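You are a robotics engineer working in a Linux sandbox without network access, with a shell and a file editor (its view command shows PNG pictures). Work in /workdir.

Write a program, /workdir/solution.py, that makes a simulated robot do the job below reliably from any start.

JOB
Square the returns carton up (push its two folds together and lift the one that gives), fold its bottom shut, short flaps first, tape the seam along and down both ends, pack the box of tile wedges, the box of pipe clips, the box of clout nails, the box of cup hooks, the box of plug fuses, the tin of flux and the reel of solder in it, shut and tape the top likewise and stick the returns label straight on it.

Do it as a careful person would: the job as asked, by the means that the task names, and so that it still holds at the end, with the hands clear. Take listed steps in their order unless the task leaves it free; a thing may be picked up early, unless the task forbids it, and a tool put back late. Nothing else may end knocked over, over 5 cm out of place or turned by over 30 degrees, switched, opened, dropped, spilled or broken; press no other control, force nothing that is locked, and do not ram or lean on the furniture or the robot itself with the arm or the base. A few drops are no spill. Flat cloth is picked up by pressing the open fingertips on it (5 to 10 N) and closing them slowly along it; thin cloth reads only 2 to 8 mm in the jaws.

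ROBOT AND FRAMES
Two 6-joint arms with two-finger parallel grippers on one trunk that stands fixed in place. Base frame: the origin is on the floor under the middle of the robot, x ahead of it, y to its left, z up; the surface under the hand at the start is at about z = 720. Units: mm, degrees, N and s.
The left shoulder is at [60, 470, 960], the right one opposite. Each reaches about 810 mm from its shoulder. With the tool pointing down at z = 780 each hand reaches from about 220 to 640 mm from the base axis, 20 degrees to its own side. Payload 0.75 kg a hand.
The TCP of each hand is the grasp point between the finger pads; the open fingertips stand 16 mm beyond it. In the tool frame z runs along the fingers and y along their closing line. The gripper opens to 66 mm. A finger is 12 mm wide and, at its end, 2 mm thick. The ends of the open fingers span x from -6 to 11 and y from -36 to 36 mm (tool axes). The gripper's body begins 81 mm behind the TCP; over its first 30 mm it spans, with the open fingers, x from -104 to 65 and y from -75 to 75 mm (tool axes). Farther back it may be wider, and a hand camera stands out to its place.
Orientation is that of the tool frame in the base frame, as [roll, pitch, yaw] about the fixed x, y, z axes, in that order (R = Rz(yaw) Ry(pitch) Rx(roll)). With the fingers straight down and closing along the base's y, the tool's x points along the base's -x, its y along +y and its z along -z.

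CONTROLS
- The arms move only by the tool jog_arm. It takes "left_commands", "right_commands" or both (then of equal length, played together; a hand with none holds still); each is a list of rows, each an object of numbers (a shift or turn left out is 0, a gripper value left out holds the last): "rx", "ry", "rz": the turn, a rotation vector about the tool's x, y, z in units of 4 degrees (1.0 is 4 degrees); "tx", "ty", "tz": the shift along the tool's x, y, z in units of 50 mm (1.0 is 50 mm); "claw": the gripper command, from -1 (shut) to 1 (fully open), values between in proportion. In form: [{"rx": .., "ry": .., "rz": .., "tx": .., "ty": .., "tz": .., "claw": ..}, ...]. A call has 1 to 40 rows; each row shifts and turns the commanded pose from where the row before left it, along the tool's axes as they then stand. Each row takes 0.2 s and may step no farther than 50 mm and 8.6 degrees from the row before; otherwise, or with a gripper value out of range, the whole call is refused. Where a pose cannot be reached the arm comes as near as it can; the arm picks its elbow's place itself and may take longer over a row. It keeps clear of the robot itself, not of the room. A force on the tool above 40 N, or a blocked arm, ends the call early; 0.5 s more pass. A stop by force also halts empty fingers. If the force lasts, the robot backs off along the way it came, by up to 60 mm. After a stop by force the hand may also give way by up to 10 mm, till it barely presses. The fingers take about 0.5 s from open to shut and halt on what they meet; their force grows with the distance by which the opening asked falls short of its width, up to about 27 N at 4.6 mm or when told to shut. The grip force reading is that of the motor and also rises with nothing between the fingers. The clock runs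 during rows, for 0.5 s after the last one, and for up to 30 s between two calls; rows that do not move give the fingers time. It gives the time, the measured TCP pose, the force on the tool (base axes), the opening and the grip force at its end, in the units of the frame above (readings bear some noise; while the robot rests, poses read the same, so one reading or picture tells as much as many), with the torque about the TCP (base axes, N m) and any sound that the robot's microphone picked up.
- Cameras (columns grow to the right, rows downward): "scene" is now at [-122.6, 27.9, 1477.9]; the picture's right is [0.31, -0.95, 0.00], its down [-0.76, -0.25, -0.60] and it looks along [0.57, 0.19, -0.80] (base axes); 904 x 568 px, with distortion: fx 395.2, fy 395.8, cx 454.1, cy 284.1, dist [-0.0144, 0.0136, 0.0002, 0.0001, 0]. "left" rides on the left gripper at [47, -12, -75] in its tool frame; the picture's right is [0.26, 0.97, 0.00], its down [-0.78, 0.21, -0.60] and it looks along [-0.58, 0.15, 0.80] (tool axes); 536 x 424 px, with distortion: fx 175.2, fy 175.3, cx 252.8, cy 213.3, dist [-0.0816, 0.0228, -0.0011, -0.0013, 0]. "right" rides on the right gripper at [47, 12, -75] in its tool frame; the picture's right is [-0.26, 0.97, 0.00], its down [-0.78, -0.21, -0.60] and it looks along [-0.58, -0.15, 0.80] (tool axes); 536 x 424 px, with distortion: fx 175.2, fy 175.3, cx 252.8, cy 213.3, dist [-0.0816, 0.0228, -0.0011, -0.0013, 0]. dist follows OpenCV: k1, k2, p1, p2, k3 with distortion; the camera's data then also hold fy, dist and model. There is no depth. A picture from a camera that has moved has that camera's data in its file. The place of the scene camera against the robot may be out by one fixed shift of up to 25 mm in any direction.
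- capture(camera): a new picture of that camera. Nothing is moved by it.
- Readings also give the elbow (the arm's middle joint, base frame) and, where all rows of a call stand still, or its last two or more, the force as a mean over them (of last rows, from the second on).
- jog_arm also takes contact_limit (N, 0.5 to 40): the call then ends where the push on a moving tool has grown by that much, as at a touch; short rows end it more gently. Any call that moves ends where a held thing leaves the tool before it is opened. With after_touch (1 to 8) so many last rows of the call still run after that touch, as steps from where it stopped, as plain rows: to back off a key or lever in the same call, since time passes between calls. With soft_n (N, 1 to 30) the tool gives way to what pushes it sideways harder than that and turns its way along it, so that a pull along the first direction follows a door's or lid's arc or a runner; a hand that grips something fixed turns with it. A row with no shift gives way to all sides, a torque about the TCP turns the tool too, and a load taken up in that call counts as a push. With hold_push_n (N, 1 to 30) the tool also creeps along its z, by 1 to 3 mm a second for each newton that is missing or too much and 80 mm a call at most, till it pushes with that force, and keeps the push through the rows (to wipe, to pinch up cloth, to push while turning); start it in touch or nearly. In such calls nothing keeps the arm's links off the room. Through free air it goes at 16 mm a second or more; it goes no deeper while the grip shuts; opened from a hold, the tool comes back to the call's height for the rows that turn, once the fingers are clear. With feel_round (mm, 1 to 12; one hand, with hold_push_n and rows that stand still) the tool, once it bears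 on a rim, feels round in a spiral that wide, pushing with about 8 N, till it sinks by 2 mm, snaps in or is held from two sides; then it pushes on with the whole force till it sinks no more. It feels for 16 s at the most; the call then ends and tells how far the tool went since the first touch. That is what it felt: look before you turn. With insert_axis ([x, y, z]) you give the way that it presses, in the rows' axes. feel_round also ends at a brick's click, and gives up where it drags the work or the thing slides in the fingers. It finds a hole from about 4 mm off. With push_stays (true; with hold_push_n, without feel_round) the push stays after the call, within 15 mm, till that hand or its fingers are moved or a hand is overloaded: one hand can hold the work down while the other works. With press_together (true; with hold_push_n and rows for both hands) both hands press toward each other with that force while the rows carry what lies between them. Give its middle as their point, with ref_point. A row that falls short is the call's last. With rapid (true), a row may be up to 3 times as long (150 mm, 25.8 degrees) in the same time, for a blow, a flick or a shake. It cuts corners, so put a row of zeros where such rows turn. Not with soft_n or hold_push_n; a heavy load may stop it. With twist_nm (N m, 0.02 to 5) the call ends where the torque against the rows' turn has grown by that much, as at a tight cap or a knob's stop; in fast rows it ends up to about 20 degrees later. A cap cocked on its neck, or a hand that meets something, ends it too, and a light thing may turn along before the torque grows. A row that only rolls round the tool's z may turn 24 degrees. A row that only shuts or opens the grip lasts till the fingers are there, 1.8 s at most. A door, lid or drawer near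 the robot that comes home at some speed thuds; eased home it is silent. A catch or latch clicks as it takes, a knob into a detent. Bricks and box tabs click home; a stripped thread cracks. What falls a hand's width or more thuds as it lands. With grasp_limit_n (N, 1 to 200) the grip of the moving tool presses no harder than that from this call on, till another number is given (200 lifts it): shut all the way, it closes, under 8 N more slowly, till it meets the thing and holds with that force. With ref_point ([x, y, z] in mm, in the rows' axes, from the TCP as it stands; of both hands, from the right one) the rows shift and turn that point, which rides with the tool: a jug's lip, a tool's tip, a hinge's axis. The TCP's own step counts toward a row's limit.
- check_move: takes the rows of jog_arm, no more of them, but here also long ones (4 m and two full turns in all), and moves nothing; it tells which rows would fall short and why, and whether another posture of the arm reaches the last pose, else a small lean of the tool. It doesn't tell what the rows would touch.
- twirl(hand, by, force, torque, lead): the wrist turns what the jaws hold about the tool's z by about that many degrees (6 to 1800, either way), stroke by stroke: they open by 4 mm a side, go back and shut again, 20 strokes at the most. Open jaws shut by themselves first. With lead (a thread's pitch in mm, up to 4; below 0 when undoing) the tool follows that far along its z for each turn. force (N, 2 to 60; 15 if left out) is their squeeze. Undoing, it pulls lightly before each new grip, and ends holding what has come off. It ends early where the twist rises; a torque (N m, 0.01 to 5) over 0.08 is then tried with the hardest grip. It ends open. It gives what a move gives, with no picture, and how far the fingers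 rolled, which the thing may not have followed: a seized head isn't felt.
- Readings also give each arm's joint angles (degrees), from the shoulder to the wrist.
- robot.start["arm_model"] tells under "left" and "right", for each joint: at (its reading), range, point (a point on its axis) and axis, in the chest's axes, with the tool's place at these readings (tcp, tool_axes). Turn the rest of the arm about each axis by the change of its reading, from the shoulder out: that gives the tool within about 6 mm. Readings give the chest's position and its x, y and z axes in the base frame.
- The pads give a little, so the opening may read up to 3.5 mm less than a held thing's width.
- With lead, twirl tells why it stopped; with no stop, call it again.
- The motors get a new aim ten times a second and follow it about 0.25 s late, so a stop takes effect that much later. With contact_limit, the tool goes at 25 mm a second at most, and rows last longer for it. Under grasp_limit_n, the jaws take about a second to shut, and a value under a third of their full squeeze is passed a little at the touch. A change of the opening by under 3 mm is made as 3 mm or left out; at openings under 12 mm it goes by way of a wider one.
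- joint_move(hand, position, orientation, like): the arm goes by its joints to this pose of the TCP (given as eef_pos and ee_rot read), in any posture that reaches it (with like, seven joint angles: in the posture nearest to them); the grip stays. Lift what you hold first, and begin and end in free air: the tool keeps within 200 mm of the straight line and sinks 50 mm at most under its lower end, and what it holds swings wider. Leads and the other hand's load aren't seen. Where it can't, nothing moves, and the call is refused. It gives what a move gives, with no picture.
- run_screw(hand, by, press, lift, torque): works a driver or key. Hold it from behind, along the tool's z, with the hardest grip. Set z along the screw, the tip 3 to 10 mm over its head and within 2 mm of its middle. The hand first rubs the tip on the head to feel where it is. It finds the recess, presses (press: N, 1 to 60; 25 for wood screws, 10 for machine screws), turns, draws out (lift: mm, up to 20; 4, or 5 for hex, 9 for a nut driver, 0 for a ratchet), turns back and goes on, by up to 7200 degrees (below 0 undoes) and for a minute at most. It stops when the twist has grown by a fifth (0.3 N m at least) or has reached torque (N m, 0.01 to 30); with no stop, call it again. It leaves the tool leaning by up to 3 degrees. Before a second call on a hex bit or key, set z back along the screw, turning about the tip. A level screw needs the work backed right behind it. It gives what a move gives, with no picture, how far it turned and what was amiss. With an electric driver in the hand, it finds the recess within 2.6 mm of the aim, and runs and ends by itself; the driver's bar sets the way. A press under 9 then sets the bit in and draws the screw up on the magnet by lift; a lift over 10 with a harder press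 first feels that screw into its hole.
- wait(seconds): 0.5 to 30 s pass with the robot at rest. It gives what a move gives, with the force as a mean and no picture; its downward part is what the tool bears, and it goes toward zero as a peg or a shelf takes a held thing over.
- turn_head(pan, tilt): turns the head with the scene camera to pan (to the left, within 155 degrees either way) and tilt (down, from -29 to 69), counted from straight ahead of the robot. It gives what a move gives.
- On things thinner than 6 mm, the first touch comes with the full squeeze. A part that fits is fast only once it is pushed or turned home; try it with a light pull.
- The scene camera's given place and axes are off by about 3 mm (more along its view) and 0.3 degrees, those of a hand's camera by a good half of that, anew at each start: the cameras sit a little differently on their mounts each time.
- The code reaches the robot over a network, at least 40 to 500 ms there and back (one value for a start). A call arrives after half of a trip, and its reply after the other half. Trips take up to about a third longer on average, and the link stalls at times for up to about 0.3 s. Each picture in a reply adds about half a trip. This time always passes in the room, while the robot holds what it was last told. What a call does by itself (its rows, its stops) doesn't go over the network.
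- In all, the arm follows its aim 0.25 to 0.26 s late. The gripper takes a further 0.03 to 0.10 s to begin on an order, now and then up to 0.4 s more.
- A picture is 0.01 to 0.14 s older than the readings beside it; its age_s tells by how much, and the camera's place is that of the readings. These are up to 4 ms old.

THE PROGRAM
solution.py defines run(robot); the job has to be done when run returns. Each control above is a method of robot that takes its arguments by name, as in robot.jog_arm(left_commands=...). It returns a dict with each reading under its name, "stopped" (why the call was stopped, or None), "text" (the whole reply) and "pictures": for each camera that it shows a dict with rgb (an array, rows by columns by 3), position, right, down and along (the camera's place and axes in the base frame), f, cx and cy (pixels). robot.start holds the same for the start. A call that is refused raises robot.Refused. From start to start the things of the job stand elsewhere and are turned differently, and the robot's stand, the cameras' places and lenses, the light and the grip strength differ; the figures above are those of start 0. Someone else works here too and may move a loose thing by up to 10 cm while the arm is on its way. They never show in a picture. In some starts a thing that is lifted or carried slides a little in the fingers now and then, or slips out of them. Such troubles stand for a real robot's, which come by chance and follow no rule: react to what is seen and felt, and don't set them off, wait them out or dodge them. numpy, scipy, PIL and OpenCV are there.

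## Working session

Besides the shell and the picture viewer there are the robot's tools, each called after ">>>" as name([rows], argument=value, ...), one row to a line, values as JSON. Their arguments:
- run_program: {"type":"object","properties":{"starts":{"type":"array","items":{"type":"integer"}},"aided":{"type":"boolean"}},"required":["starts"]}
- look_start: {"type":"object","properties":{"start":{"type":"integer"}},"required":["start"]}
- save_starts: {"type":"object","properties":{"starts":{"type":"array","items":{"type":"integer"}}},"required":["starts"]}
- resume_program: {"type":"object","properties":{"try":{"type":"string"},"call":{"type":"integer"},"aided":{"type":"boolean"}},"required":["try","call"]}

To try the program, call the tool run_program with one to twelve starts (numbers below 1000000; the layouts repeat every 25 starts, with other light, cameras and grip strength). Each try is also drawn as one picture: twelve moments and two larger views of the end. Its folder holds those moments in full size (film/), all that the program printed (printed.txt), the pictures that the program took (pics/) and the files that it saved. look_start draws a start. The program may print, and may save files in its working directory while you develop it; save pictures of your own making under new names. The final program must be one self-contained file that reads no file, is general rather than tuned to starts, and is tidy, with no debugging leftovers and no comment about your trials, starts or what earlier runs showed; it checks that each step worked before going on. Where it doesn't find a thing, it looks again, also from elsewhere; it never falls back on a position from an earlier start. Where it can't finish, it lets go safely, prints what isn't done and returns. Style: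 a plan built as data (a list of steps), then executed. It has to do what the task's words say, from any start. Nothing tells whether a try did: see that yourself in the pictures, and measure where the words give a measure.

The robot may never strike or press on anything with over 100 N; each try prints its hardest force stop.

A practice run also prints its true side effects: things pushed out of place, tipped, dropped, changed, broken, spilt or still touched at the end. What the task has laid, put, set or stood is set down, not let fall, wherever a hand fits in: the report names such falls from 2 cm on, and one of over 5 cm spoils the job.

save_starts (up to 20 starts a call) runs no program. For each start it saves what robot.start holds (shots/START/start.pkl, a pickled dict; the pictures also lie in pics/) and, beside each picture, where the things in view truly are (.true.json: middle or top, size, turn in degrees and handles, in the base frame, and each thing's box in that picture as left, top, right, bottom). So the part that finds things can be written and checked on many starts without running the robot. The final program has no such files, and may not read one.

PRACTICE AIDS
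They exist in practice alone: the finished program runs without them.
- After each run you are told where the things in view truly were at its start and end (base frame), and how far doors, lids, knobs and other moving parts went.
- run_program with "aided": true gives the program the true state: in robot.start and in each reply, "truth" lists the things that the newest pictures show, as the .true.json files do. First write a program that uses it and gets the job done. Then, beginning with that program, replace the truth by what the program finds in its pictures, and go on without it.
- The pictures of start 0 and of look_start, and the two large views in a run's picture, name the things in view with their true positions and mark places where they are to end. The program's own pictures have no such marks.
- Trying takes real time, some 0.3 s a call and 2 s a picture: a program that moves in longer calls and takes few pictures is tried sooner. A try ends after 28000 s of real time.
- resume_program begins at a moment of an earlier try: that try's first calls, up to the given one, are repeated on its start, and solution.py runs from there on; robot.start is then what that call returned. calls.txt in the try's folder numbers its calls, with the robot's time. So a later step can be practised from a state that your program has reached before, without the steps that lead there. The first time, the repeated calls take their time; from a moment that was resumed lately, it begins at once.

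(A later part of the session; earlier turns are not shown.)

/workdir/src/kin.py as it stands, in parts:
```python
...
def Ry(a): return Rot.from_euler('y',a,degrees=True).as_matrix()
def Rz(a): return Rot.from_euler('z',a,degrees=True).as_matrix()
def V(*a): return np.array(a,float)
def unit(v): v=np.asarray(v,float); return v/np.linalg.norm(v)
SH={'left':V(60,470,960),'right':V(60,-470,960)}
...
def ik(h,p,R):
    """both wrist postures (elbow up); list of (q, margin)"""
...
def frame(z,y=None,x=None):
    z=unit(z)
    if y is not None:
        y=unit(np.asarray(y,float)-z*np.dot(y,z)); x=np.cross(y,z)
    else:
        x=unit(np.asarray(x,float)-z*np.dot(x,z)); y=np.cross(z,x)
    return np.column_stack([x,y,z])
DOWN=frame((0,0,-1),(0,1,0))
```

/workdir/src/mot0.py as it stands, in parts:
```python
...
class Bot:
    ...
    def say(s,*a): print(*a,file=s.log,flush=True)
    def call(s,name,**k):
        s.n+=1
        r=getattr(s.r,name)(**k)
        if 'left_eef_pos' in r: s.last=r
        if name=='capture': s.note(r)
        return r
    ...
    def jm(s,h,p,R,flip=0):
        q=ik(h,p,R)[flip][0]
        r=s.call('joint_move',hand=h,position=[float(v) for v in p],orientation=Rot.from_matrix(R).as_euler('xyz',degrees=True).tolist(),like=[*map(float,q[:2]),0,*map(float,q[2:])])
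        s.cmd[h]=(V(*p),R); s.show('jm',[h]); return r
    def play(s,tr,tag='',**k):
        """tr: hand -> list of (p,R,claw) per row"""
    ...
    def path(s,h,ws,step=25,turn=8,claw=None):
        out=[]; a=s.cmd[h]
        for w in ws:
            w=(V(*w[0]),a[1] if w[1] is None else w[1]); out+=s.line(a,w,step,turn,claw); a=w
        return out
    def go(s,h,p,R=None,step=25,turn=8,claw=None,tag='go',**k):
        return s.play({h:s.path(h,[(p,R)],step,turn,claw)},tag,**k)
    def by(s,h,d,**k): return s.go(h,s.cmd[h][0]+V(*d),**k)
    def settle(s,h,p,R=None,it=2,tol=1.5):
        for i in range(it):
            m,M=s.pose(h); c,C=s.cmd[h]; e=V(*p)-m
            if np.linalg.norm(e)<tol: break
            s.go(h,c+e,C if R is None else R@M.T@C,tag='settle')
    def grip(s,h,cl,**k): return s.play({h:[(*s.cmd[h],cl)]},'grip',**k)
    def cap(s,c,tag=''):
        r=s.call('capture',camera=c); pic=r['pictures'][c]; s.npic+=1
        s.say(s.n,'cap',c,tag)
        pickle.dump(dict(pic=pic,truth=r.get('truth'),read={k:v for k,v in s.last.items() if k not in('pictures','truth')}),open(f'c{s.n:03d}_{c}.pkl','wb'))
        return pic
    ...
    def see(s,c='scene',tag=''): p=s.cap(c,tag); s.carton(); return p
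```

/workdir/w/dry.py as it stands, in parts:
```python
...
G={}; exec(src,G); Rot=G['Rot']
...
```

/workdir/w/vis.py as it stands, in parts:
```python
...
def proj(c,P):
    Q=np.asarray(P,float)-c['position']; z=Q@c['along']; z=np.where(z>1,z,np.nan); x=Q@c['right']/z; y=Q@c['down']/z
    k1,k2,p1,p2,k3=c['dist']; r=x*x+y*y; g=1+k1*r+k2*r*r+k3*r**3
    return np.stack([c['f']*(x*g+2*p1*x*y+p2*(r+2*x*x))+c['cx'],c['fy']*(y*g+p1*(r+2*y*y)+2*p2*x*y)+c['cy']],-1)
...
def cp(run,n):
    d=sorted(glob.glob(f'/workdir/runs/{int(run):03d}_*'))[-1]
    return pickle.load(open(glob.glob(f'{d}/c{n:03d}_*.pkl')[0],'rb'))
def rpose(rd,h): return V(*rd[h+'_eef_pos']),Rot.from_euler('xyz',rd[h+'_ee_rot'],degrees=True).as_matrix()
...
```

View /workdir/w/m.jpg

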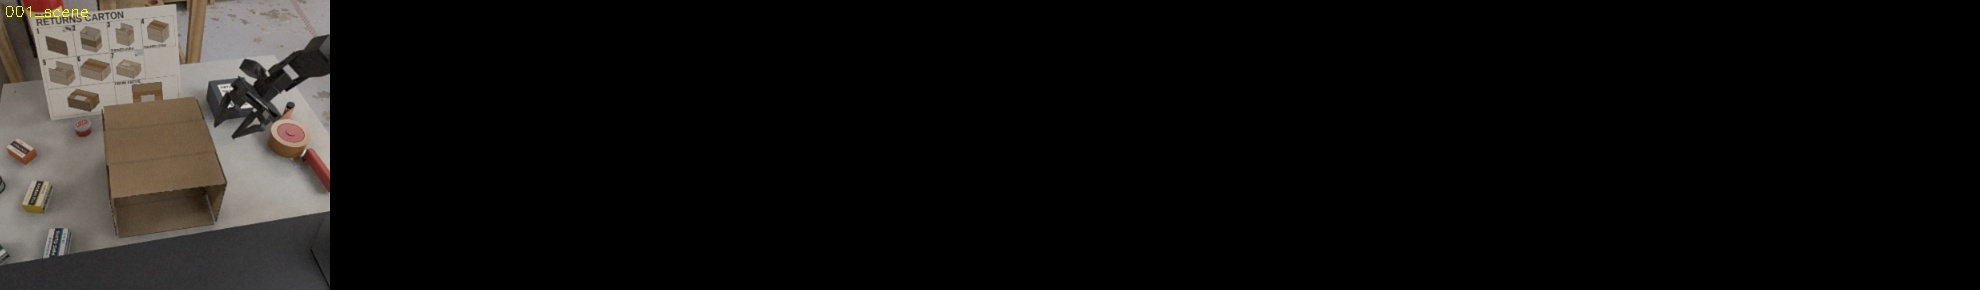

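```bash
cd /workdir; cat w/cm.py; cat w/vis.py; python3 w/cm.py 16 2 1.0 250,100,750,450 001 006 008 010
```

```text
import sys,cv2,numpy as np,glob,os,pickle
# usage: cm.py run cols scale crop(x0,y0,x1,y1 or -) pattern...   -> w/m.jpg
run,cols,sc,crop=sys.argv[1],int(sys.argv[2]),float(sys.argv[3]),sys.argv[4]
if not os.path.isdir(run): run=sorted(glob.glob(f'/workdir/runs/{int(run):03d}_*'))[-1]
ims=[]
for f in sys.argv[5:]:
    c=crop
    if ':' in f: f,c=f.split(':')
    if f.isdigit(): f='%03d*'%int(f)
    for g in sorted(glob.glob(f'{run}/c{f}.pkl')):
        im=pickle.load(open(g,'rb'))['pic']['rgb'][:,:,::-1]
        if c!='-': x0,y0,x1,y1=map(int,c.split(',')); im=im[y0:y1,x0:x1]
        im=(255*(im/255.)**float(os.environ.get('G',0.8))).astype(np.uint8)
        im=cv2.resize(im,None,fx=sc,fy=sc,interpolation=cv2.INTER_CUBIC if sc>1 else cv2.INTER_AREA)
        cv2.putText(im,os.path.basename(g)[1:-4],(4,16),0,0.5,(0,255,255),1); ims.append(im)
H=max(i.shape[0] for i in ims); W=max(i.shape[1] for i in ims)
ims=[cv2.copyMakeBorder(i,0,H-i.shape[0],0,W-i.shape[1],0) for i in ims]
while len(ims)%cols: ims.append(ims[0]*0)
im=np.vstack([np.hstack(ims[i:i+cols]) for i in range(0,len(ims),cols)]); cv2.imwrite('/workdir/w/m.jpg',im); print(im.shape)
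import json,cv2,numpy as np
exec(open('/workdir/src/kin.py').read())
def load(f):
    f=f[:-4] if f.endswith('.png') else f
    d=json.load(open(f+'.json')); d['rgb']=cv2.imread(f+'.png')[:,:,::-1].copy()
    for k in('position','right','down','along','dist'): d[k]=np.array(d[k],float)
    return d
def proj(c,P):
    Q=np.asarray(P,float)-c['position']; z=Q@c['along']; z=np.where(z>1,z,np.nan); x=Q@c['right']/z; y=Q@c['down']/z
    k1,k2,p1,p2,k3=c['dist']; r=x*x+y*y; g=1+k1*r+k2*r*r+k3*r**3
    return np.stack([c['f']*(x*g+2*p1*x*y+p2*(r+2*x*x))+c['cx'],c['fy']*(y*g+p1*(r+2*y*y)+2*p2*x*y)+c['cy']],-1)
def ray(c,uv):
    K=np.array([[c['f'],0,c['cx']],[0,c['fy'],c['cy']],[0,0,1]])
    n=cv2.undistortPointsIter(np.asarray(uv,float).reshape(-1,1,2),K,c['dist'],None,None,(3,30,1e-6)).reshape(-1,2)
    return (n[:,:1]*c['right']+n[:,1:]*c['down']+c['along']).reshape(np.shape(uv)[:-1]+(3,))
def onz(c,uv,z):
    d=ray(c,uv); return c['position']+d*((z-c['position'][2])/d[...,2])[...,None]
def ortho(c,x0,x1,y0,y1,z,s=1.0,grid=0):
    xs=np.arange(x1,x0,-1/s); ys=np.arange(y1,y0,-1/s)
    X,Y=np.meshgrid(xs,ys,indexing='ij'); uv=np.nan_to_num(proj(c,np.stack([X,Y,X*0+z],-1)),nan=-9).astype(np.float32)
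    im=cv2.remap(c['rgb'][:,:,::-1],uv[...,0],uv[...,1],cv2.INTER_CUBIC)
    if grid:
        for x in range(int(np.ceil(x0/grid)*grid),int(x1),grid):
            r=int((x1-x)*s); im[r,::4]=(0,255,0); cv2.putText(im,str(x),(0,r),0,0.4,(0,255,255),1)
        for y in range(int(np.ceil(y0/grid)*grid),int(y1),grid):
            r=int((y1-y)*s); im[::4,min(r,im.shape[1]-1)]=(0,255,0); cv2.putText(im,str(y),(r,12),0,0.4,(0,255,255),1)
    return im
import pickle,glob
def cp(run,n):
    d=sorted(glob.glob(f'/workdir/runs/{int(run):03d}_*'))[-1]
    return pickle.load(open(glob.glob(f'{d}/c{n:03d}_*.pkl')[0],'rb'))
def rpose(rd,h): return V(*rd[h+'_eef_pos']),Rot.from_euler('xyz',rd[h+'_ee_rot'],degrees=True).as_matrix()
def plane(c,o,A,B,a0,a1,b0,b1,s=2,grid=20,gam=0.6):
    a=np.arange(a0,a1,1/s); b=np.arange(b0,b1,1/s); Aa,Bb=np.meshgrid(a,b)
    uv=np.nan_to_num(proj(c,o+Aa[...,None]*A+Bb[...,None]*B),nan=-9).astype(np.float32)
    im=cv2.remap(c['rgb'][:,:,::-1],uv[...,0],uv[...,1],cv2.INTER_CUBIC); im=(255*(im/255.)**gam).astype(np.uint8)
    if grid:
      for x in range(int(np.ceil(a0/grid)*grid),int(a1),grid):
        r=int((x-a0)*s); im[::4,r]=(0,255,0); cv2.putText(im,str(x),(r,10),0,0.33,(0,255,255),1)
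      for x in range(int(np.ceil(b0/grid)*grid),int(b1),grid):
        r=int((x-b0)*s); im[r,::4]=(0,255,0); cv2.putText(im,str(x),(0,r),0,0.33,(0,255,255),1)
    return im
(700, 1000, 3)
```

View /workdir/w/m.jpg

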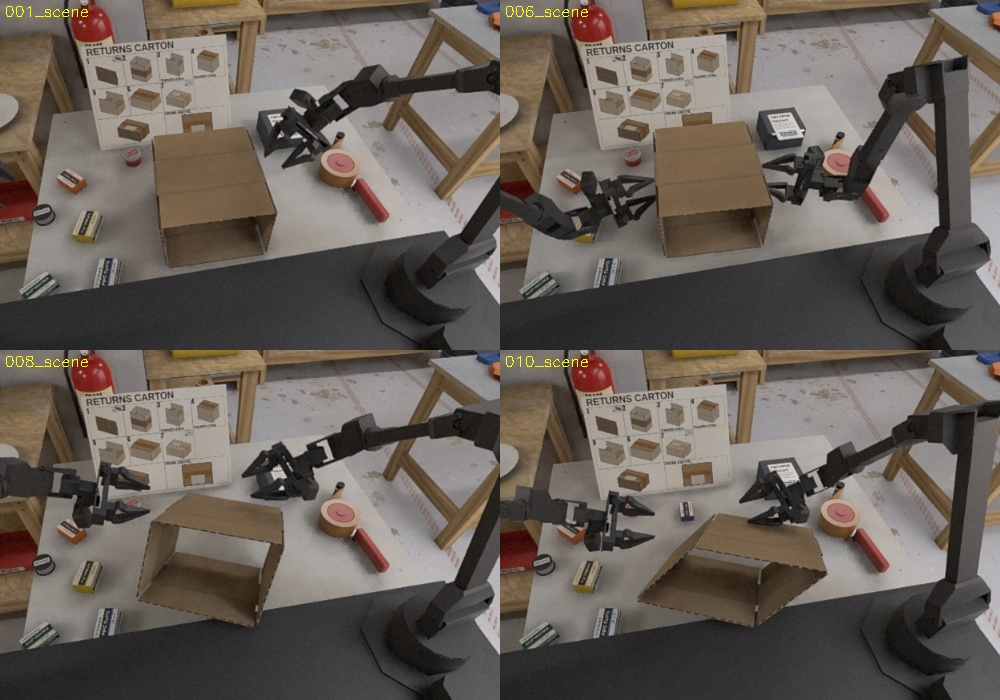

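```bash
cd /workdir; sed -n 1,12p runs/016_start7/log.txt | cut -c1-250; cat > /tmp/a.py <<'E'
exec(open('/workdir/w/vis.py').read())
d=cp(16,6); c=d['pic']
for k in('position','right','down','along','dist'): c[k]=np.array(c[k],float)
im=cv2.resize(c['rgb'][:,:,::-1],None,fx=4,fy=4,interpolation=cv2.INTER_CUBIC)
im=(255*(im/255.)**0.7).astype(np.uint8)
def dot(P,col):
    u=(proj(c,P)+.5)*4-.5; cv2.circle(im,(int(u[0]),int(u[1])),3,col,-1)
for h in SH:
    p,R=rpose(d['read'],h); print(h,p,R.round(2))
    for y in(-34,34): dot(p+R@V(2,y,16),(0,0,255))
for t in d['truth']['things'] if isinstance(d['truth'],dict) else d['truth']:
    if 'carton' in t['name']: print({k:v for k,v in t.items() if k not in('box',)})
A=Rz(-3)
for x in(-135,-50,50,135):
  for y in(-124,124):
    for z in (0,178): dot(V(409,-118,720)+A@V(x,y,z),(0,255,0))
cv2.imwrite('/workdir/w/m.jpg',im[200*4:400*4,300*4:640*4])
E
python3 /tmp/a.py
```

```text
1 cap scene 
    C [385.0, -116.0, 722.0] y-91.0 t0 rw=90 rtf=-0 rbf=-0 bw=90 btf=0 bbf=0 fbf=0
2 go R 390,-320,977 e -2,1,-2 F 0,0,-2 w 66 | q 1,2,116,49,71,-19 r 0,0,0 T 0.0 -0.1 -0.1
3 go L 374,66,938 e -1,3,0 F -1,2,2 w 66 | q 41,26,126,148,65,-75 r 1,1,0 T 0.1 0.0 -0.0
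4 go R 376,-294,947 e 2,1,9 F 0,0,2 w 66 | q -3,17,143,106,84,-72 r 0,-1,0 T -0.1 0.1 0.0
5 both L 402,37,844 e 27,23,1 F -4,20,8 w 65 | q 44,46,114,156,71,-82 r 0,0,4 T 0.3 0.0 -0.1
5 both R 395,-271,852 e 20,-25,9 F -3,-18,4 w 66 | q 4,40,138,119,89,-89 r 0,-1,-5 T -0.4 0.1 0.2
6 cap scene 
    C [409.0, -118.0, 722.0] y-93.0 t0 rw=90 rtf=-0 rbf=-0 bw=90 lw=90 lbf=0 ltf=0
7 both L 430,30,958 e 0,0,-2 F -4,2,0 w 66 | q 34,29,95,91,51,62 r 0,0,0 T 0.0 -0.0 0.1
7 both R 428,-229,968 e -2,1,7 F -3,-1,1 w 66 | q 8,16,114,80,71,51 r 0,-1,-1 T -0.0 -0.0 -0.1
8 cap scene 
left [401.6  37.  844.1] [[-0.92 -0.    0.4 ]
 [-0.4   0.   -0.92]
 [ 0.   -1.   -0.  ]]
right [ 394.6 -271.2  852. ] [[-0.91 -0.02  0.42]
 [ 0.42  0.    0.91]
 [-0.02  1.    0.01]]
{'name': 'returns carton', 'centre': [409.0, -118.0, 722.0], 'size': [240.0, 101.0, 4.0], 'yaw': -93.0, 'tilt': 0, 'foot_top_z': [720.0, 723.0]}
{'name': 'returns carton left wall', 'centre': [414.0, 4.0, 809.0], 'moves': 'turns', 'axis': [-1.0, 0.04, 0.0], 'pivot': [414.0, 2.0, 894.0], 'now': 89.8, 'shut_open': [90.0, 0.0]}
{'name': 'returns carton right wall', 'centre': [403.0, -240.0, 809.0], 'moves': 'turns', 'axis': [-1.0, 0.04, 0.0], 'pivot': [403.0, -237.0, 723.0], 'now': 89.8, 'shut_open': [90.0, 0.0]}
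{'name': 'returns carton left bottom flap', 'centre': [324.0, 8.0, 809.0], 'handles': [[289.0, 9.0, 836.0]], 'moves': 'turns', 'axis': [0.0, 0.0, 1.0], 'pivot': [367.0, 6.0, 809.0], 'now': 0.0, 'shut_open': [90.0, 0.0]}
{'name': 'returns carton right bottom flap', 'centre': [313.0, -236.0, 808.0], 'handles': [[279.0, -234.0, 781.0]], 'moves': 'turns', 'axis': [0.0, 0.0, -1.0], 'pivot': [356.0, -237.0, 808.0], 'now': -0.0, 'shut_open': [90.0, 0.0]}
{'name': 'returns carton right top flap', 'centre': [493.0, -243.0, 808.0], 'handles': [[528.0, -245.0, 808.0]], 'moves': 'turns', 'axis': [0.0, 0.0, 1.0], 'pivot': [450.0, -242.0, 808.0], 'now': -0.0, 'shut_open': [90.0, 0.0]}
{'name': 'returns carton left top flap', 'centre': [504.0, 0.0, 809.0], 'handles': [[538.0, -2.0, 809.0]], 'moves': 'turns', 'axis': [0.0, 0.0, -1.0], 'pivot': [461.0, 2.0, 809.0], 'now': 0.0, 'shut_open': [90.0, 0.0]}
{'name': 'returns carton back wall', 'centre': [409.0, -118.0, 895.0], 'moves': 'turns', 'axis': [-1.0, 0.04, 0.0], 'pivot': [403.0, -238.0, 893.0], 'now': 90.2, 'shut_open': [90.0, 0.0]}
```

View /workdir/w/m.jpg

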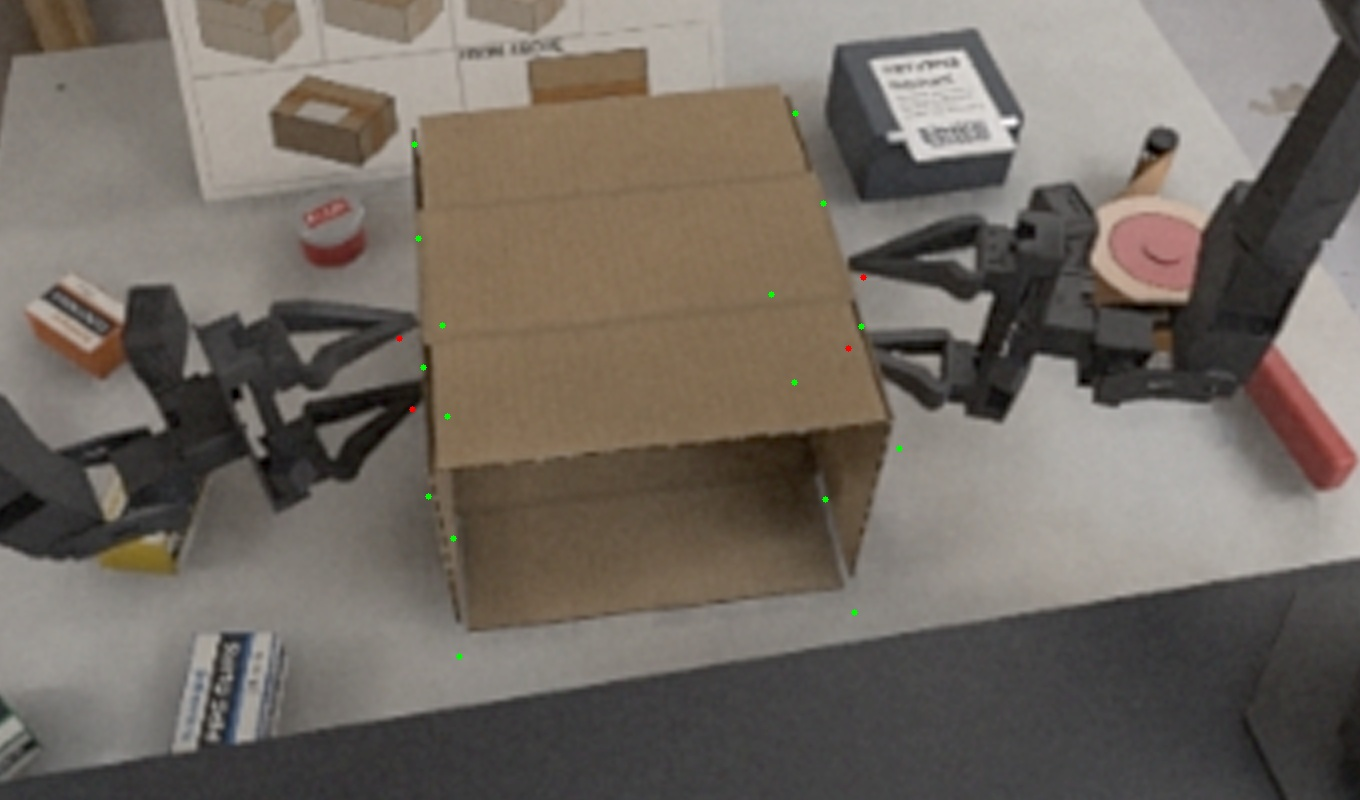

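```bash
cd /workdir
for r in runs/00[3-9]*; do echo $r; ls $r | tr '\n' ' '; echo; done
```

```text
runs/003_start7
calls.txt film film.png pics printed.txt solution.py 
runs/004_start7
calls.txt film film.png log.txt pics printed.txt solution.py 
runs/005_start7
calls.txt film film.png log.txt pics printed.txt solution.py 
runs/006_start7
c004_scene.pkl c006_scene.pkl c008_scene.pkl c009_right.pkl c012_scene.pkl c019_right.pkl c020_scene.pkl c022_scene.pkl c024_scene.pkl c025_right.pkl c028_scene.pkl c029_right.pkl c031_scene.pkl c033_scene.pkl c034_right.pkl c036_scene.pkl c038_scene.pkl c040_scene.pkl c041_right.pkl calls.txt film film.png log.txt pics printed.txt solution.py 
runs/007_start7
c010_scene.pkl c011_left.pkl c012_right.pkl c019_scene.pkl c021_scene.pkl c023_scene.pkl c025_scene.pkl c027_scene.pkl c029_scene.pkl c031_scene.pkl c033_scene.pkl c035_scene.pkl c037_scene.pkl c039_scene.pkl c041_scene.pkl c043_scene.pkl c045_scene.pkl c047_scene.pkl calls.txt film film.png log.txt pics printed.txt solution.py 
runs/008_start7
c011_scene.pkl c019_scene.pkl c020_left.pkl c021_right.pkl c023_scene.pkl c025_scene.pkl c027_scene.pkl c029_scene.pkl c031_scene.pkl c033_scene.pkl calls.txt film film.png log.txt pics printed.txt rec.pk solution.py 
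runs/009_start7
c011_scene.pkl c016_scene.pkl c017_left.pkl c018_right.pkl c020_scene.pkl c022_scene.pkl c024_scene.pkl c026_scene.pkl c028_scene.pkl c030_scene.pkl calls.txt film film.png log.txt pics printed.txt rec.pk solution.py 
```

```bash
cd /workdir; cat runs/006_start7/calls.txt | cut -c1-60 | head -50 | tr '\n' ';'; sed -n '/^def run/,$p' runs/006_start7/solution.py; G=0.65 python3 w/cm.py 6 3 1.1 - '*right'
```

```text
1 1.7 s joint_move;2 3.6 s joint_move;3 3.8 s check_move;4 5.3 s turn_head;5 5.5 s capture;6 8.2 s joint_move;7 8.4 s capture;8 9.9 s jog_arm;9 10.1 s capture;10 10.5 s capture;11 12.0 s jog_arm;12 16.4 s joint_move;13 16.7 s capture;14 20.1 s joint_move;15 21.6 s turn_head;16 23.9 s jog_arm;17 25.6 s jog_arm;18 26.6 s jog_arm;19 27.5 s jog_arm;20 27.8 s capture;21 28.1 s capture;22 29.6 s jog_arm;23 29.9 s capture;24 31.8 s jog_arm;25 32.0 s capture;26 32.4 s capture;27 34.6 s jog_arm;28 38.4 s wait;29 38.6 s capture;30 39.0 s capture;31 42.0 s jog_arm;32 42.3 s capture;33 45.0 s jog_arm;34 45.2 s capture;35 45.6 s capture;36 49.4 s wait;37 49.6 s capture;38 52.5 s jog_arm;39 52.8 s capture;40 55.5 s jog_arm;41 55.7 s capture;42 56.1 s capture;def run(robot):
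    b=Bot(robot)
    b.jm('left',(300,450,1000),DOWN); b.jm('right',(300,-450,1000),DOWN)
    b.say(robot.check_move(right_commands=[{'tz':1}]))
    b.call('turn_head',pan=-20,tilt=30)
    cam=b.cap('scene'); p=cam['position']+cam['along']*420
    for i,R in enumerate([frame(-cam['right'],cam['down']),frame(-cam['right'],cam['along'])]):
        try:
            b.jm('right',p-60*cam['right'],R,flip=int(np.argmax([a[1] for a in ik('right',p-60*cam['right'],R)]))); b.cap('scene')
            if i==0: b.grip('right',-1); b.cap('scene'); b.cap('right'); b.grip('right',1)
        except Exception as e: b.say(e)
    b.jm('right',(300,-450,1000),DOWN)
    b.call('turn_head',pan=-20,tilt=50)
    # gun
    u=Rz(5)@V(1,0,0); hp=V(332,-548,749)+u*42; R=Rz(5)@DOWN
    b.go('right',hp+V(0,0,100),R); b.go('right',hp+V(0,0,-2),R); b.settle('right',hp+V(0,0,-3),R); b.see('right'); b.see()
    b.grip('right',-1); b.see()
    b.by('right',(0,0,40),step=8); b.see(); b.see('right'); b.by('right',(0,0,100),step=15); b.call('wait',seconds=3); b.show('wait',['right']); b.see(); b.see('right')
    b.go('right',(400,-350,1050),Rz(0)@Rx(45)@DOWN,turn=5); b.see()
    b.go('right',(400,-350,1050),Rz(0)@Rx(90)@DOWN,turn=5); b.see(); b.see('right')
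    b.call('wait',seconds=3); b.see()
    b.go('right',(400,-350,1050),Ry(45)@Rx(90)@DOWN,turn=5); b.see()
    b.go('right',(400,-350,1050),Ry(90)@Rx(90)@DOWN,turn=5); b.see(); b.see('right')
    b.say(time.time()-b.t0)
(932, 1770, 3)
```

View /workdir/w/m.jpg

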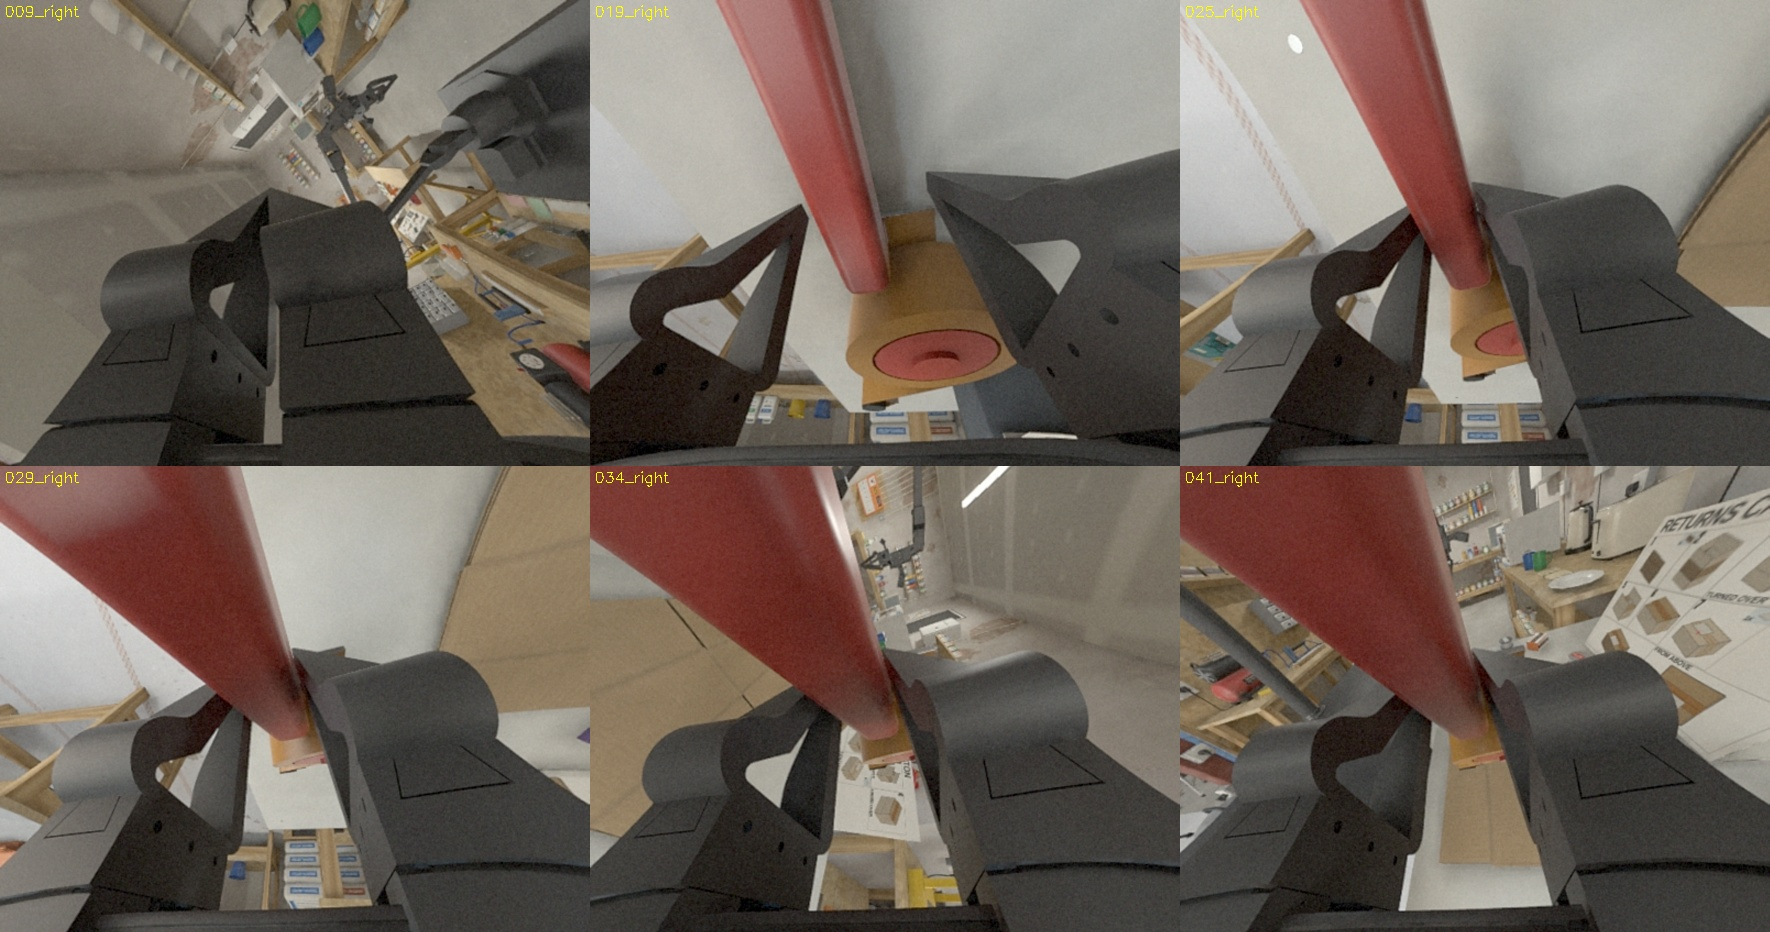

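```bash
cd /workdir; ls runs/00[345]*/pics | grep png | tr '\n' ' '; sed -n '/^def run/,$p' runs/003_start7/solution.py | head -40;  sed -n '/^def run/,$p' runs/005_start7/solution.py | head -40; cat w/mont.py
```

```text
000_left.png 000_right.png 000_scene.png 004_scene.png 005_right.png 000_left.png 000_right.png 000_scene.png 012_right.png 014_right.png 017_right.png 019_right.png 023_right.png 028_left.png 030_left.png 033_left.png 035_left.png 000_left.png 000_right.png 000_scene.png 005_left.png 007_left.png 009_left.png 013_right.png 016_right.png 019_right.png 022_right.png 025_right.png 027_right.png 030_right.png 032_right.png 036_right.png 038_right.png 040_right.png def run(robot):
    r=robot.start
    def pose(r,h): return np.array(r[h+'_eef_pos']), Rot.from_euler('xyz',r[h+'_ee_rot'],degrees=True)
    def go(h,p,eul):
        r=robot.joint_move(hand=h,position=list(p),orientation=list(eul))
        print(r['text'])
        return r
    go('left',(300,450,1000),(180,0,180))
    go('right',(300,-450,1000),(180,0,180))
    r=robot.turn_head(pan=0,tilt=45); print(r.keys(), r['pictures'].keys())
    r=robot.capture(camera='scene'); print(r.keys(), r['text']); print(r.get('truth'))
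    r=robot.capture(camera='right'); print(r.get('truth'))
    go('left',(520,60,900),(180,-20,180))
    robot.capture(camera='left')
    go('left',(560,0,880),(180,-40,180))
    robot.capture(camera='left')
    go('left',(300,450,1000),(180,0,180))
    go('right',(560,-380,880),(180,0,180))
    robot.capture(camera='right')
    go('right',(430,-400,880),(180,0,180))
    robot.capture(camera='right')
    go('right',(370,-430,880),(180,0,180))
    robot.capture(camera='right')
    r=robot.jog_arm(right_commands=[{'tz':0.1}])
    print(r['text'],r['pictures'].keys())
def run(robot):
    b=Bot(robot)
    b.jm('left',(300,450,1000),DOWN); b.jm('right',(300,-450,1000),DOWN)
    look(b,'left',(779,30,900),170,-20,10)
    look(b,'left',(779,60,900),110,-15,10)
    look(b,'left',(779,30,820),150,-20,25)
    b.jm('left',(300,450,1000),DOWN)
    look(b,'right',(779,-110,900),130,20,10)
    look(b,'right',(779,-90,800),120,25,35)
    b.jm('right',(300,-450,1000),DOWN)
    look(b,'right',(540,-540,750),70,0,90,0)
    look(b,'right',(530,-540,750),60,0,90,180)
    look(b,'right',(440,-540,750),70,0,90,90)
    look(b,'right',(520,-540,750),70,0,90,90)
    look(b,'right',(440,-520,750),70,0,90,-90)
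    look(b,'right',(520,-520,750),70,0,90,-90)
    b.jm('right',(400,-600,950),DOWN)
    look(b,'right',(480,-550,750),90,80,40,180)
    look(b,'right',(420,-550,750),90,80,30,180)
    look(b,'right',(520,-550,750),90,70,30,180)
import sys,cv2,numpy as np,glob,os
# usage: mont.py out cols scale files...
out,cols,sc=sys.argv[1],int(sys.argv[2]),float(sys.argv[3]); fs=sys.argv[4:]
ims=[]
for f in fs:
    crop=None
    if ':' in f: f,c=f.split(':'); crop=list(map(int,c.split(',')))
    for g in sorted(glob.glob(f)):
        im=cv2.imread(g)
        if crop: im=im[crop[1]:crop[3],crop[0]:crop[2]]
        im=cv2.resize(im,None,fx=sc,fy=sc,interpolation=cv2.INTER_CUBIC if sc>1 else cv2.INTER_AREA)
        cv2.putText(im,os.path.basename(g)[:-4],(4,16),0,0.5,(0,255,255),1); ims.append(im)
H=max(i.shape[0] for i in ims); W=max(i.shape[1] for i in ims)
ims=[cv2.copyMakeBorder(i,0,H-i.shape[0],0,W-i.shape[1],0) for i in ims]
while len(ims)%cols: ims.append(ims[0]*0)
cv2.imwrite(out,np.vstack([np.hstack(ims[i:i+cols]) for i in range(0,len(ims),cols)]))
```

```bash
cd /workdir; python3 w/mont.py w/m.jpg 3 1.1 'runs/005_start7/pics/0[1-4]*right.png:0,0,536,280'; python3 - <<'E'
import cv2,numpy as np
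im=cv2.imread('/workdir/w/m.jpg'); im=(255*(im/255.)**0.7).astype(np.uint8); cv2.imwrite('/workdir/w/m.jpg',im); print(im.shape)
E
```

```text
(1232, 1770, 3)
```

View /workdir/w/m.jpg

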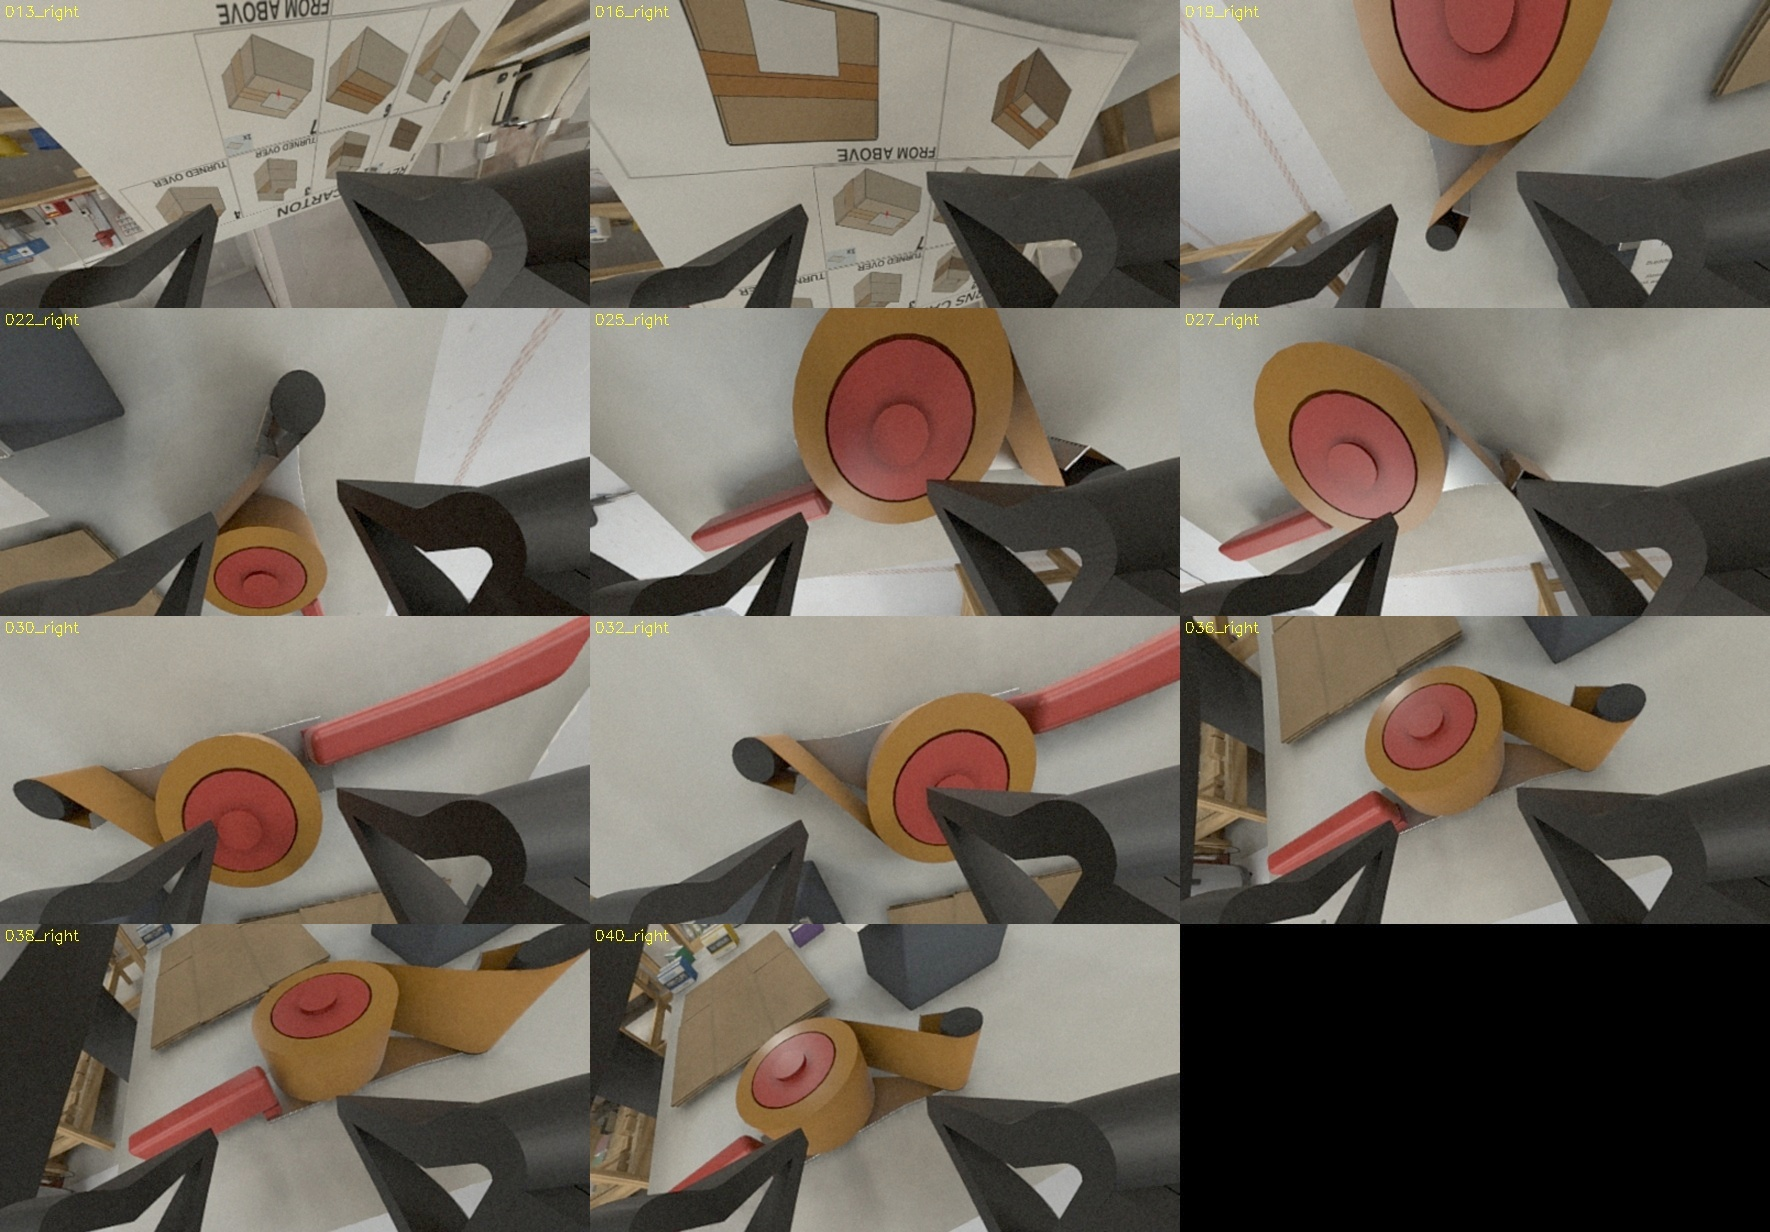

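```bash
cd /workdir; cat > src/e5.py <<'E'
def cs(a): return np.cos(np.radians(a)),np.sin(np.radians(a))
tip=lambda p,R: V(*p)-R[:,2]*16
def gunrel(beta,ug):
    c,s=cs(beta); A=np.column_stack([(-c,0,s),(0,1,0),(-s,0,-c)])
    return V(0,0,10)-A@V(ug,0,-6),A
def run(robot):
    b=Bot(robot)
    b.jm('left',(300,450,1000),DOWN); b.jm('right',(300,-450,1000),DOWN)
    b.call('turn_head',pan=-20,tilt=50)
    UG=55; o,A=gunrel(25,UG)
    def tool(P,G,pt=(0,0,0)):
        R=G@A.T; return V(*P)-G@V(*pt)-R@o,R
    H=V(332,-548,749); G0=Rz(5)
    p,R=tool(H,G0)
    b.go('right',p+V(0,0,80),R); b.go('right',p,R,claw=0.5); b.settle('right',p,R); b.see('right'); b.grip('right',-1); b.see('right'); b.see()
    N=V(240,-34,-29); P=H+G0@N
    b.play({'right':b.path('right',[tool(P,G0@Ry(a),N) for a in range(5,26,5)],step=10)},'pitch'); b.see('right'); b.see()
    b.by('right',(0,0,100),step=15); b.see('right'); b.see()
    o,A=gunrel(34,UG)
    RO=V(235,-34,0)
    def Gd(e):
        c,s=cs(e); u=V(c,0,-s); w=V(0,-1,0); return np.column_stack([u,np.cross(w,u),w])
    b.go('right',*tool((450,-300,900),Gd(70),RO)); b.see('right'); b.see()
    b.call('turn_head',pan=-45,tilt=35); cam=b.cap('scene')
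    w=-cam['along']; u=-cam['right']*0.9+cam['down']*0.4; 
    try:
        for sg in (-1,):
            w_=unit(sg*w); u_=unit(u-w_*(u@w_)); G=np.column_stack([u_,np.cross(w_,u_),w_])
            p,R=tool(cam['position']+cam['along']*330,G,RO); b.say(p,ik('right',p,R))
    except Exception as e: b.say(e)
    # left camera looks at the nose
    P=V(430,-120,950)
    b.go('right',*tool(P,Gd(70),RO))
    for d,az in ((120,0),(90,0),(100,40),(100,-40)):
        z=Rz(az)@V(0,-1,0); R=frame(z,x=(0,0,1)); p=P+V(-10,0,15)-z*(d-20)-R@V(47,-12,0)
        try: b.go('left',p,R); b.see('left')
        except Unreachable as e: b.say(e)
    b.call('turn_head',pan=-10,tilt=50)
    b.go('left',(380,50,900),DOWN); b.go('left',(390,-20,770),DOWN,claw=-1); b.go('left',(390,-20,730),DOWN,step=8)
    b.go('right',*tool((500,-260,790),Gd(60),RO)); b.see(); b.see('left')
    for z in (750,740,730):
        b.go('right',*tool((500,-260,z),Gd(60),RO),step=5); b.see()
    for x in (480,450,420,390,360):
        b.go('right',*tool((x,-260,735),Gd(60),RO),step=6); b.see()
    b.go('right',*tool((340,-260,780),Gd(60),RO),step=6); b.see()
    b.go('right',*tool((310,-260,820),Gd(40),RO),step=6); b.see(); b.see('right')
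    b.go('right',*tool((310,-260,820),Gd(90),RO),step=6,turn=4); b.see()
    b.go('right',*tool((310,-260,780),Gd(120),RO),step=6,turn=4); b.see()
    b.go('right',*tool((290,-260,780),Gd(135),RO),step=6,turn=4); b.see(); b.see('right')
E
cat src/kin.py src/mot0.py src/e5.py > solution.py; cat w/dry.py | head -40; python3 w/dry.py 6 | tail -30
```

```text
# dry run of solution.py against a perfect kinematic robot: catches python errors and unreachable rows
import sys,os,pickle,glob,numpy as np
os.makedirs('/workdir/w/dry',exist_ok=True); src=open('/workdir/solution.py').read(); os.chdir('/workdir/w/dry')
G={}; exec(src,G); Rot=G['Rot']
run,n=int(sys.argv[1]),int(sys.argv[2]) if len(sys.argv)>2 else None
d=sorted(glob.glob(f'/workdir/runs/{run:03d}_*'))[-1]
cs=sorted(glob.glob(d+'/c*_scene.pkl')); f=[c for c in cs if n is None or int(os.path.basename(c)[1:4])<=n][-1]; D=pickle.load(open(f,'rb'))
class Fake:
    class Refused(Exception): pass
    def __init__(s):
        s.start=dict(D['read'],truth=D['truth']); s.st=dict(s.start); s.P={h:(np.array(s.st[h+'_eef_pos']),Rot.from_euler('xyz',s.st[h+'_ee_rot'],degrees=True).as_matrix()) for h in('left','right')}
    def put(s,h,p,R,like=None):
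        a=like or s.st[h+'_joint angles']; q0=np.array([*a[:2],*a[3:]]); q=min(G['ik'](h,p,R),key=lambda x:np.abs(x[0]-q0).sum())[0]
        s.P[h]=(p,R); s.st=dict(s.st,**{h+'_eef_pos':list(p),h+'_ee_rot':list(Rot.from_matrix(R).as_euler('xyz',degrees=True)),h+'_joint angles':[*q[:2],0,*q[2:]]},stopped=None,text='')
    def jog_arm(s,**k):
        for h in('left','right'):
            for r in k.get(h+'_commands') or []:
                p,R=s.P[h]; t=50*np.array([r['tx'],r['ty'],r['tz']]); v=4*np.array([r['rx'],r['ry'],r['rz']]); assert np.linalg.norm(t)<50.1 and np.linalg.norm(v)<8.61
                s.put(h,p+R@t,R@Rot.from_rotvec(v,degrees=True).as_matrix())
        return s.st
    def joint_move(s,hand,position,orientation,like=None): s.put(hand,np.array(position),Rot.from_euler('xyz',orientation,degrees=True).as_matrix(),like); return s.st
    def capture(s,camera): return {'pictures':{camera:D['pic']},'truth':D['truth']}
    def __getattr__(s,n): return lambda **k:s.st
import traceback
try: G['run'](Fake()); print('dry ok')
except Exception as e: print(traceback.format_exc()[-600:]); os.system('tail -2 log.txt')
dry ok<string>:64: UserWarning: Gimbal lock detected. Setting third angle to zero since it is not possible to uniquely determine all angles.
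```

>>> run_program(starts=[7], aided=true)

```text
start 7: the program ran to its end; ended at 76 s after 62 calls; force stops 0; side effects: returns gun is still touched; picture: runs/017_start7/film.png
truly, at the start (base frame, mm): returns carton middle [390.0, -75.0, 722.0], turned -90.0 degrees; box of tile wedges middle [391.0, 173.0, 738.0], turned -16.0 degrees; returns carton inside top [345.0, -75.0, 808.0], turned -90.0 degrees; box of pipe clips middle [247.0, 144.0, 737.0], turned -10.0 degrees; box of clout nails middle [556.0, 247.0, 736.0], turned 45.0 degrees; box of cup hooks middle [244.0, 295.0, 734.0], turned -54.0 degrees; box of plug fuses middle [572.0, -89.0, 731.0], turned -177.0 degrees; tin of flux middle [621.0, 72.0, 737.0], turned -66.0 degrees; reel of solder middle [452.0, 312.0, 734.0], turned -78.0 degrees; returns label middle [615.0, -395.0, 795.0], turned -90.0 degrees; returns carton front bottom flap middle [296.0, -75.0, 722.0], turned to 0.0 degrees (shut 90.0, open 0.0); returns carton left bottom flap middle [300.0, -40.0, 729.0], turned to 0.0 degrees (shut 90.0, open 0.0); returns carton left wall middle [390.0, -40.0, 729.0], turned to 2.0 degrees (shut 90.0, open 0.0); returns carton back bottom flap middle [296.0, -245.0, 732.0], turned to 0.0 degrees (shut 90.0, open 0.0); returns carton back wall middle [390.0, -245.0, 732.0], turned to 178.0 degrees (shut 90.0, open 0.0); returns carton left top flap middle [480.0, -40.0, 729.0], turned to 0.0 degrees (shut 90.0, open 0.0)
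truly, at the end (base frame, mm): box of tile wedges middle [391.0, 173.0, 738.0], turned -16.0 degrees; returns carton inside top [351.0, -82.0, 808.0], turned -91.0 degrees; box of pipe clips middle [247.0, 144.0, 737.0], turned -10.0 degrees; box of clout nails middle [556.0, 247.0, 736.0], turned 45.0 degrees; box of cup hooks middle [244.0, 295.0, 734.0], turned -54.0 degrees; box of plug fuses middle [572.0, -89.0, 731.0], turned -177.0 degrees; tin of flux middle [621.0, 72.0, 737.0], turned -66.0 degrees; reel of solder middle [452.0, 312.0, 734.0], turned -78.0 degrees; returns label middle [615.0, -395.0, 795.0], turned -90.0 degrees; returns carton left wall middle [396.0, -48.0, 729.0], turned to 2.0 degrees (shut 90.0, open 0.0); red tape gun middle [425.0, -283.0, 843.0], turned -131.0 degrees; returns carton left bottom flap middle [306.0, -46.0, 729.0], turned to 0.0 degrees (shut 90.0, open 0.0); returns carton left top flap middle [486.0, -49.0, 729.0], turned to 0.0 degrees (shut 90.0, open 0.0); returns carton front bottom flap middle [302.0, -81.0, 722.0], turned to 0.1 degrees (shut 90.0, open 0.0); returns carton front top flap middle [490.0, -84.0, 722.0], turned to 0.1 degrees (shut 90.0, open 0.0); returns carton back wall middle [393.0, -253.0, 732.0], turned to 178.0 degrees (shut 90.0, open 0.0)
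truly, parts that move: returns carton front bottom flap turns from 90 (shut) to 0 (open) degrees: 0 at the start, 0 to 0.1 on the way, 0.1 at the end; returns carton left bottom flap turns from 90 (shut) to 0 (open) degrees: 0 at the start, 0 to 0 on the way, 0 at the end; returns carton left wall turns from 90 (shut) to 0 (open) degrees: 2 at the start, 2 to 2 on the way, 2 at the end; returns carton back bottom flap turns from 90 (shut) to 0 (open) degrees: 0 at the start, 0 to 0 on the way, 0 at the end; returns carton back wall turns from 90 (shut) to 0 (open) degrees: 178 at the start, 178 to 178 on the way, 178 at the end; returns carton left top flap turns from 90 (shut) to 0 (open) degrees: 0 at the start, 0 to 0 on the way, 0 at the end; returns carton back top flap turns from 90 (shut) to 0 (open) degrees: 0 at the start, 0 to 0 on the way, 0 at the end; returns carton right wall turns from 90 (shut) to 0 (open) degrees: 2 at the start, 2 to 2 on the way, 2 at the end
```

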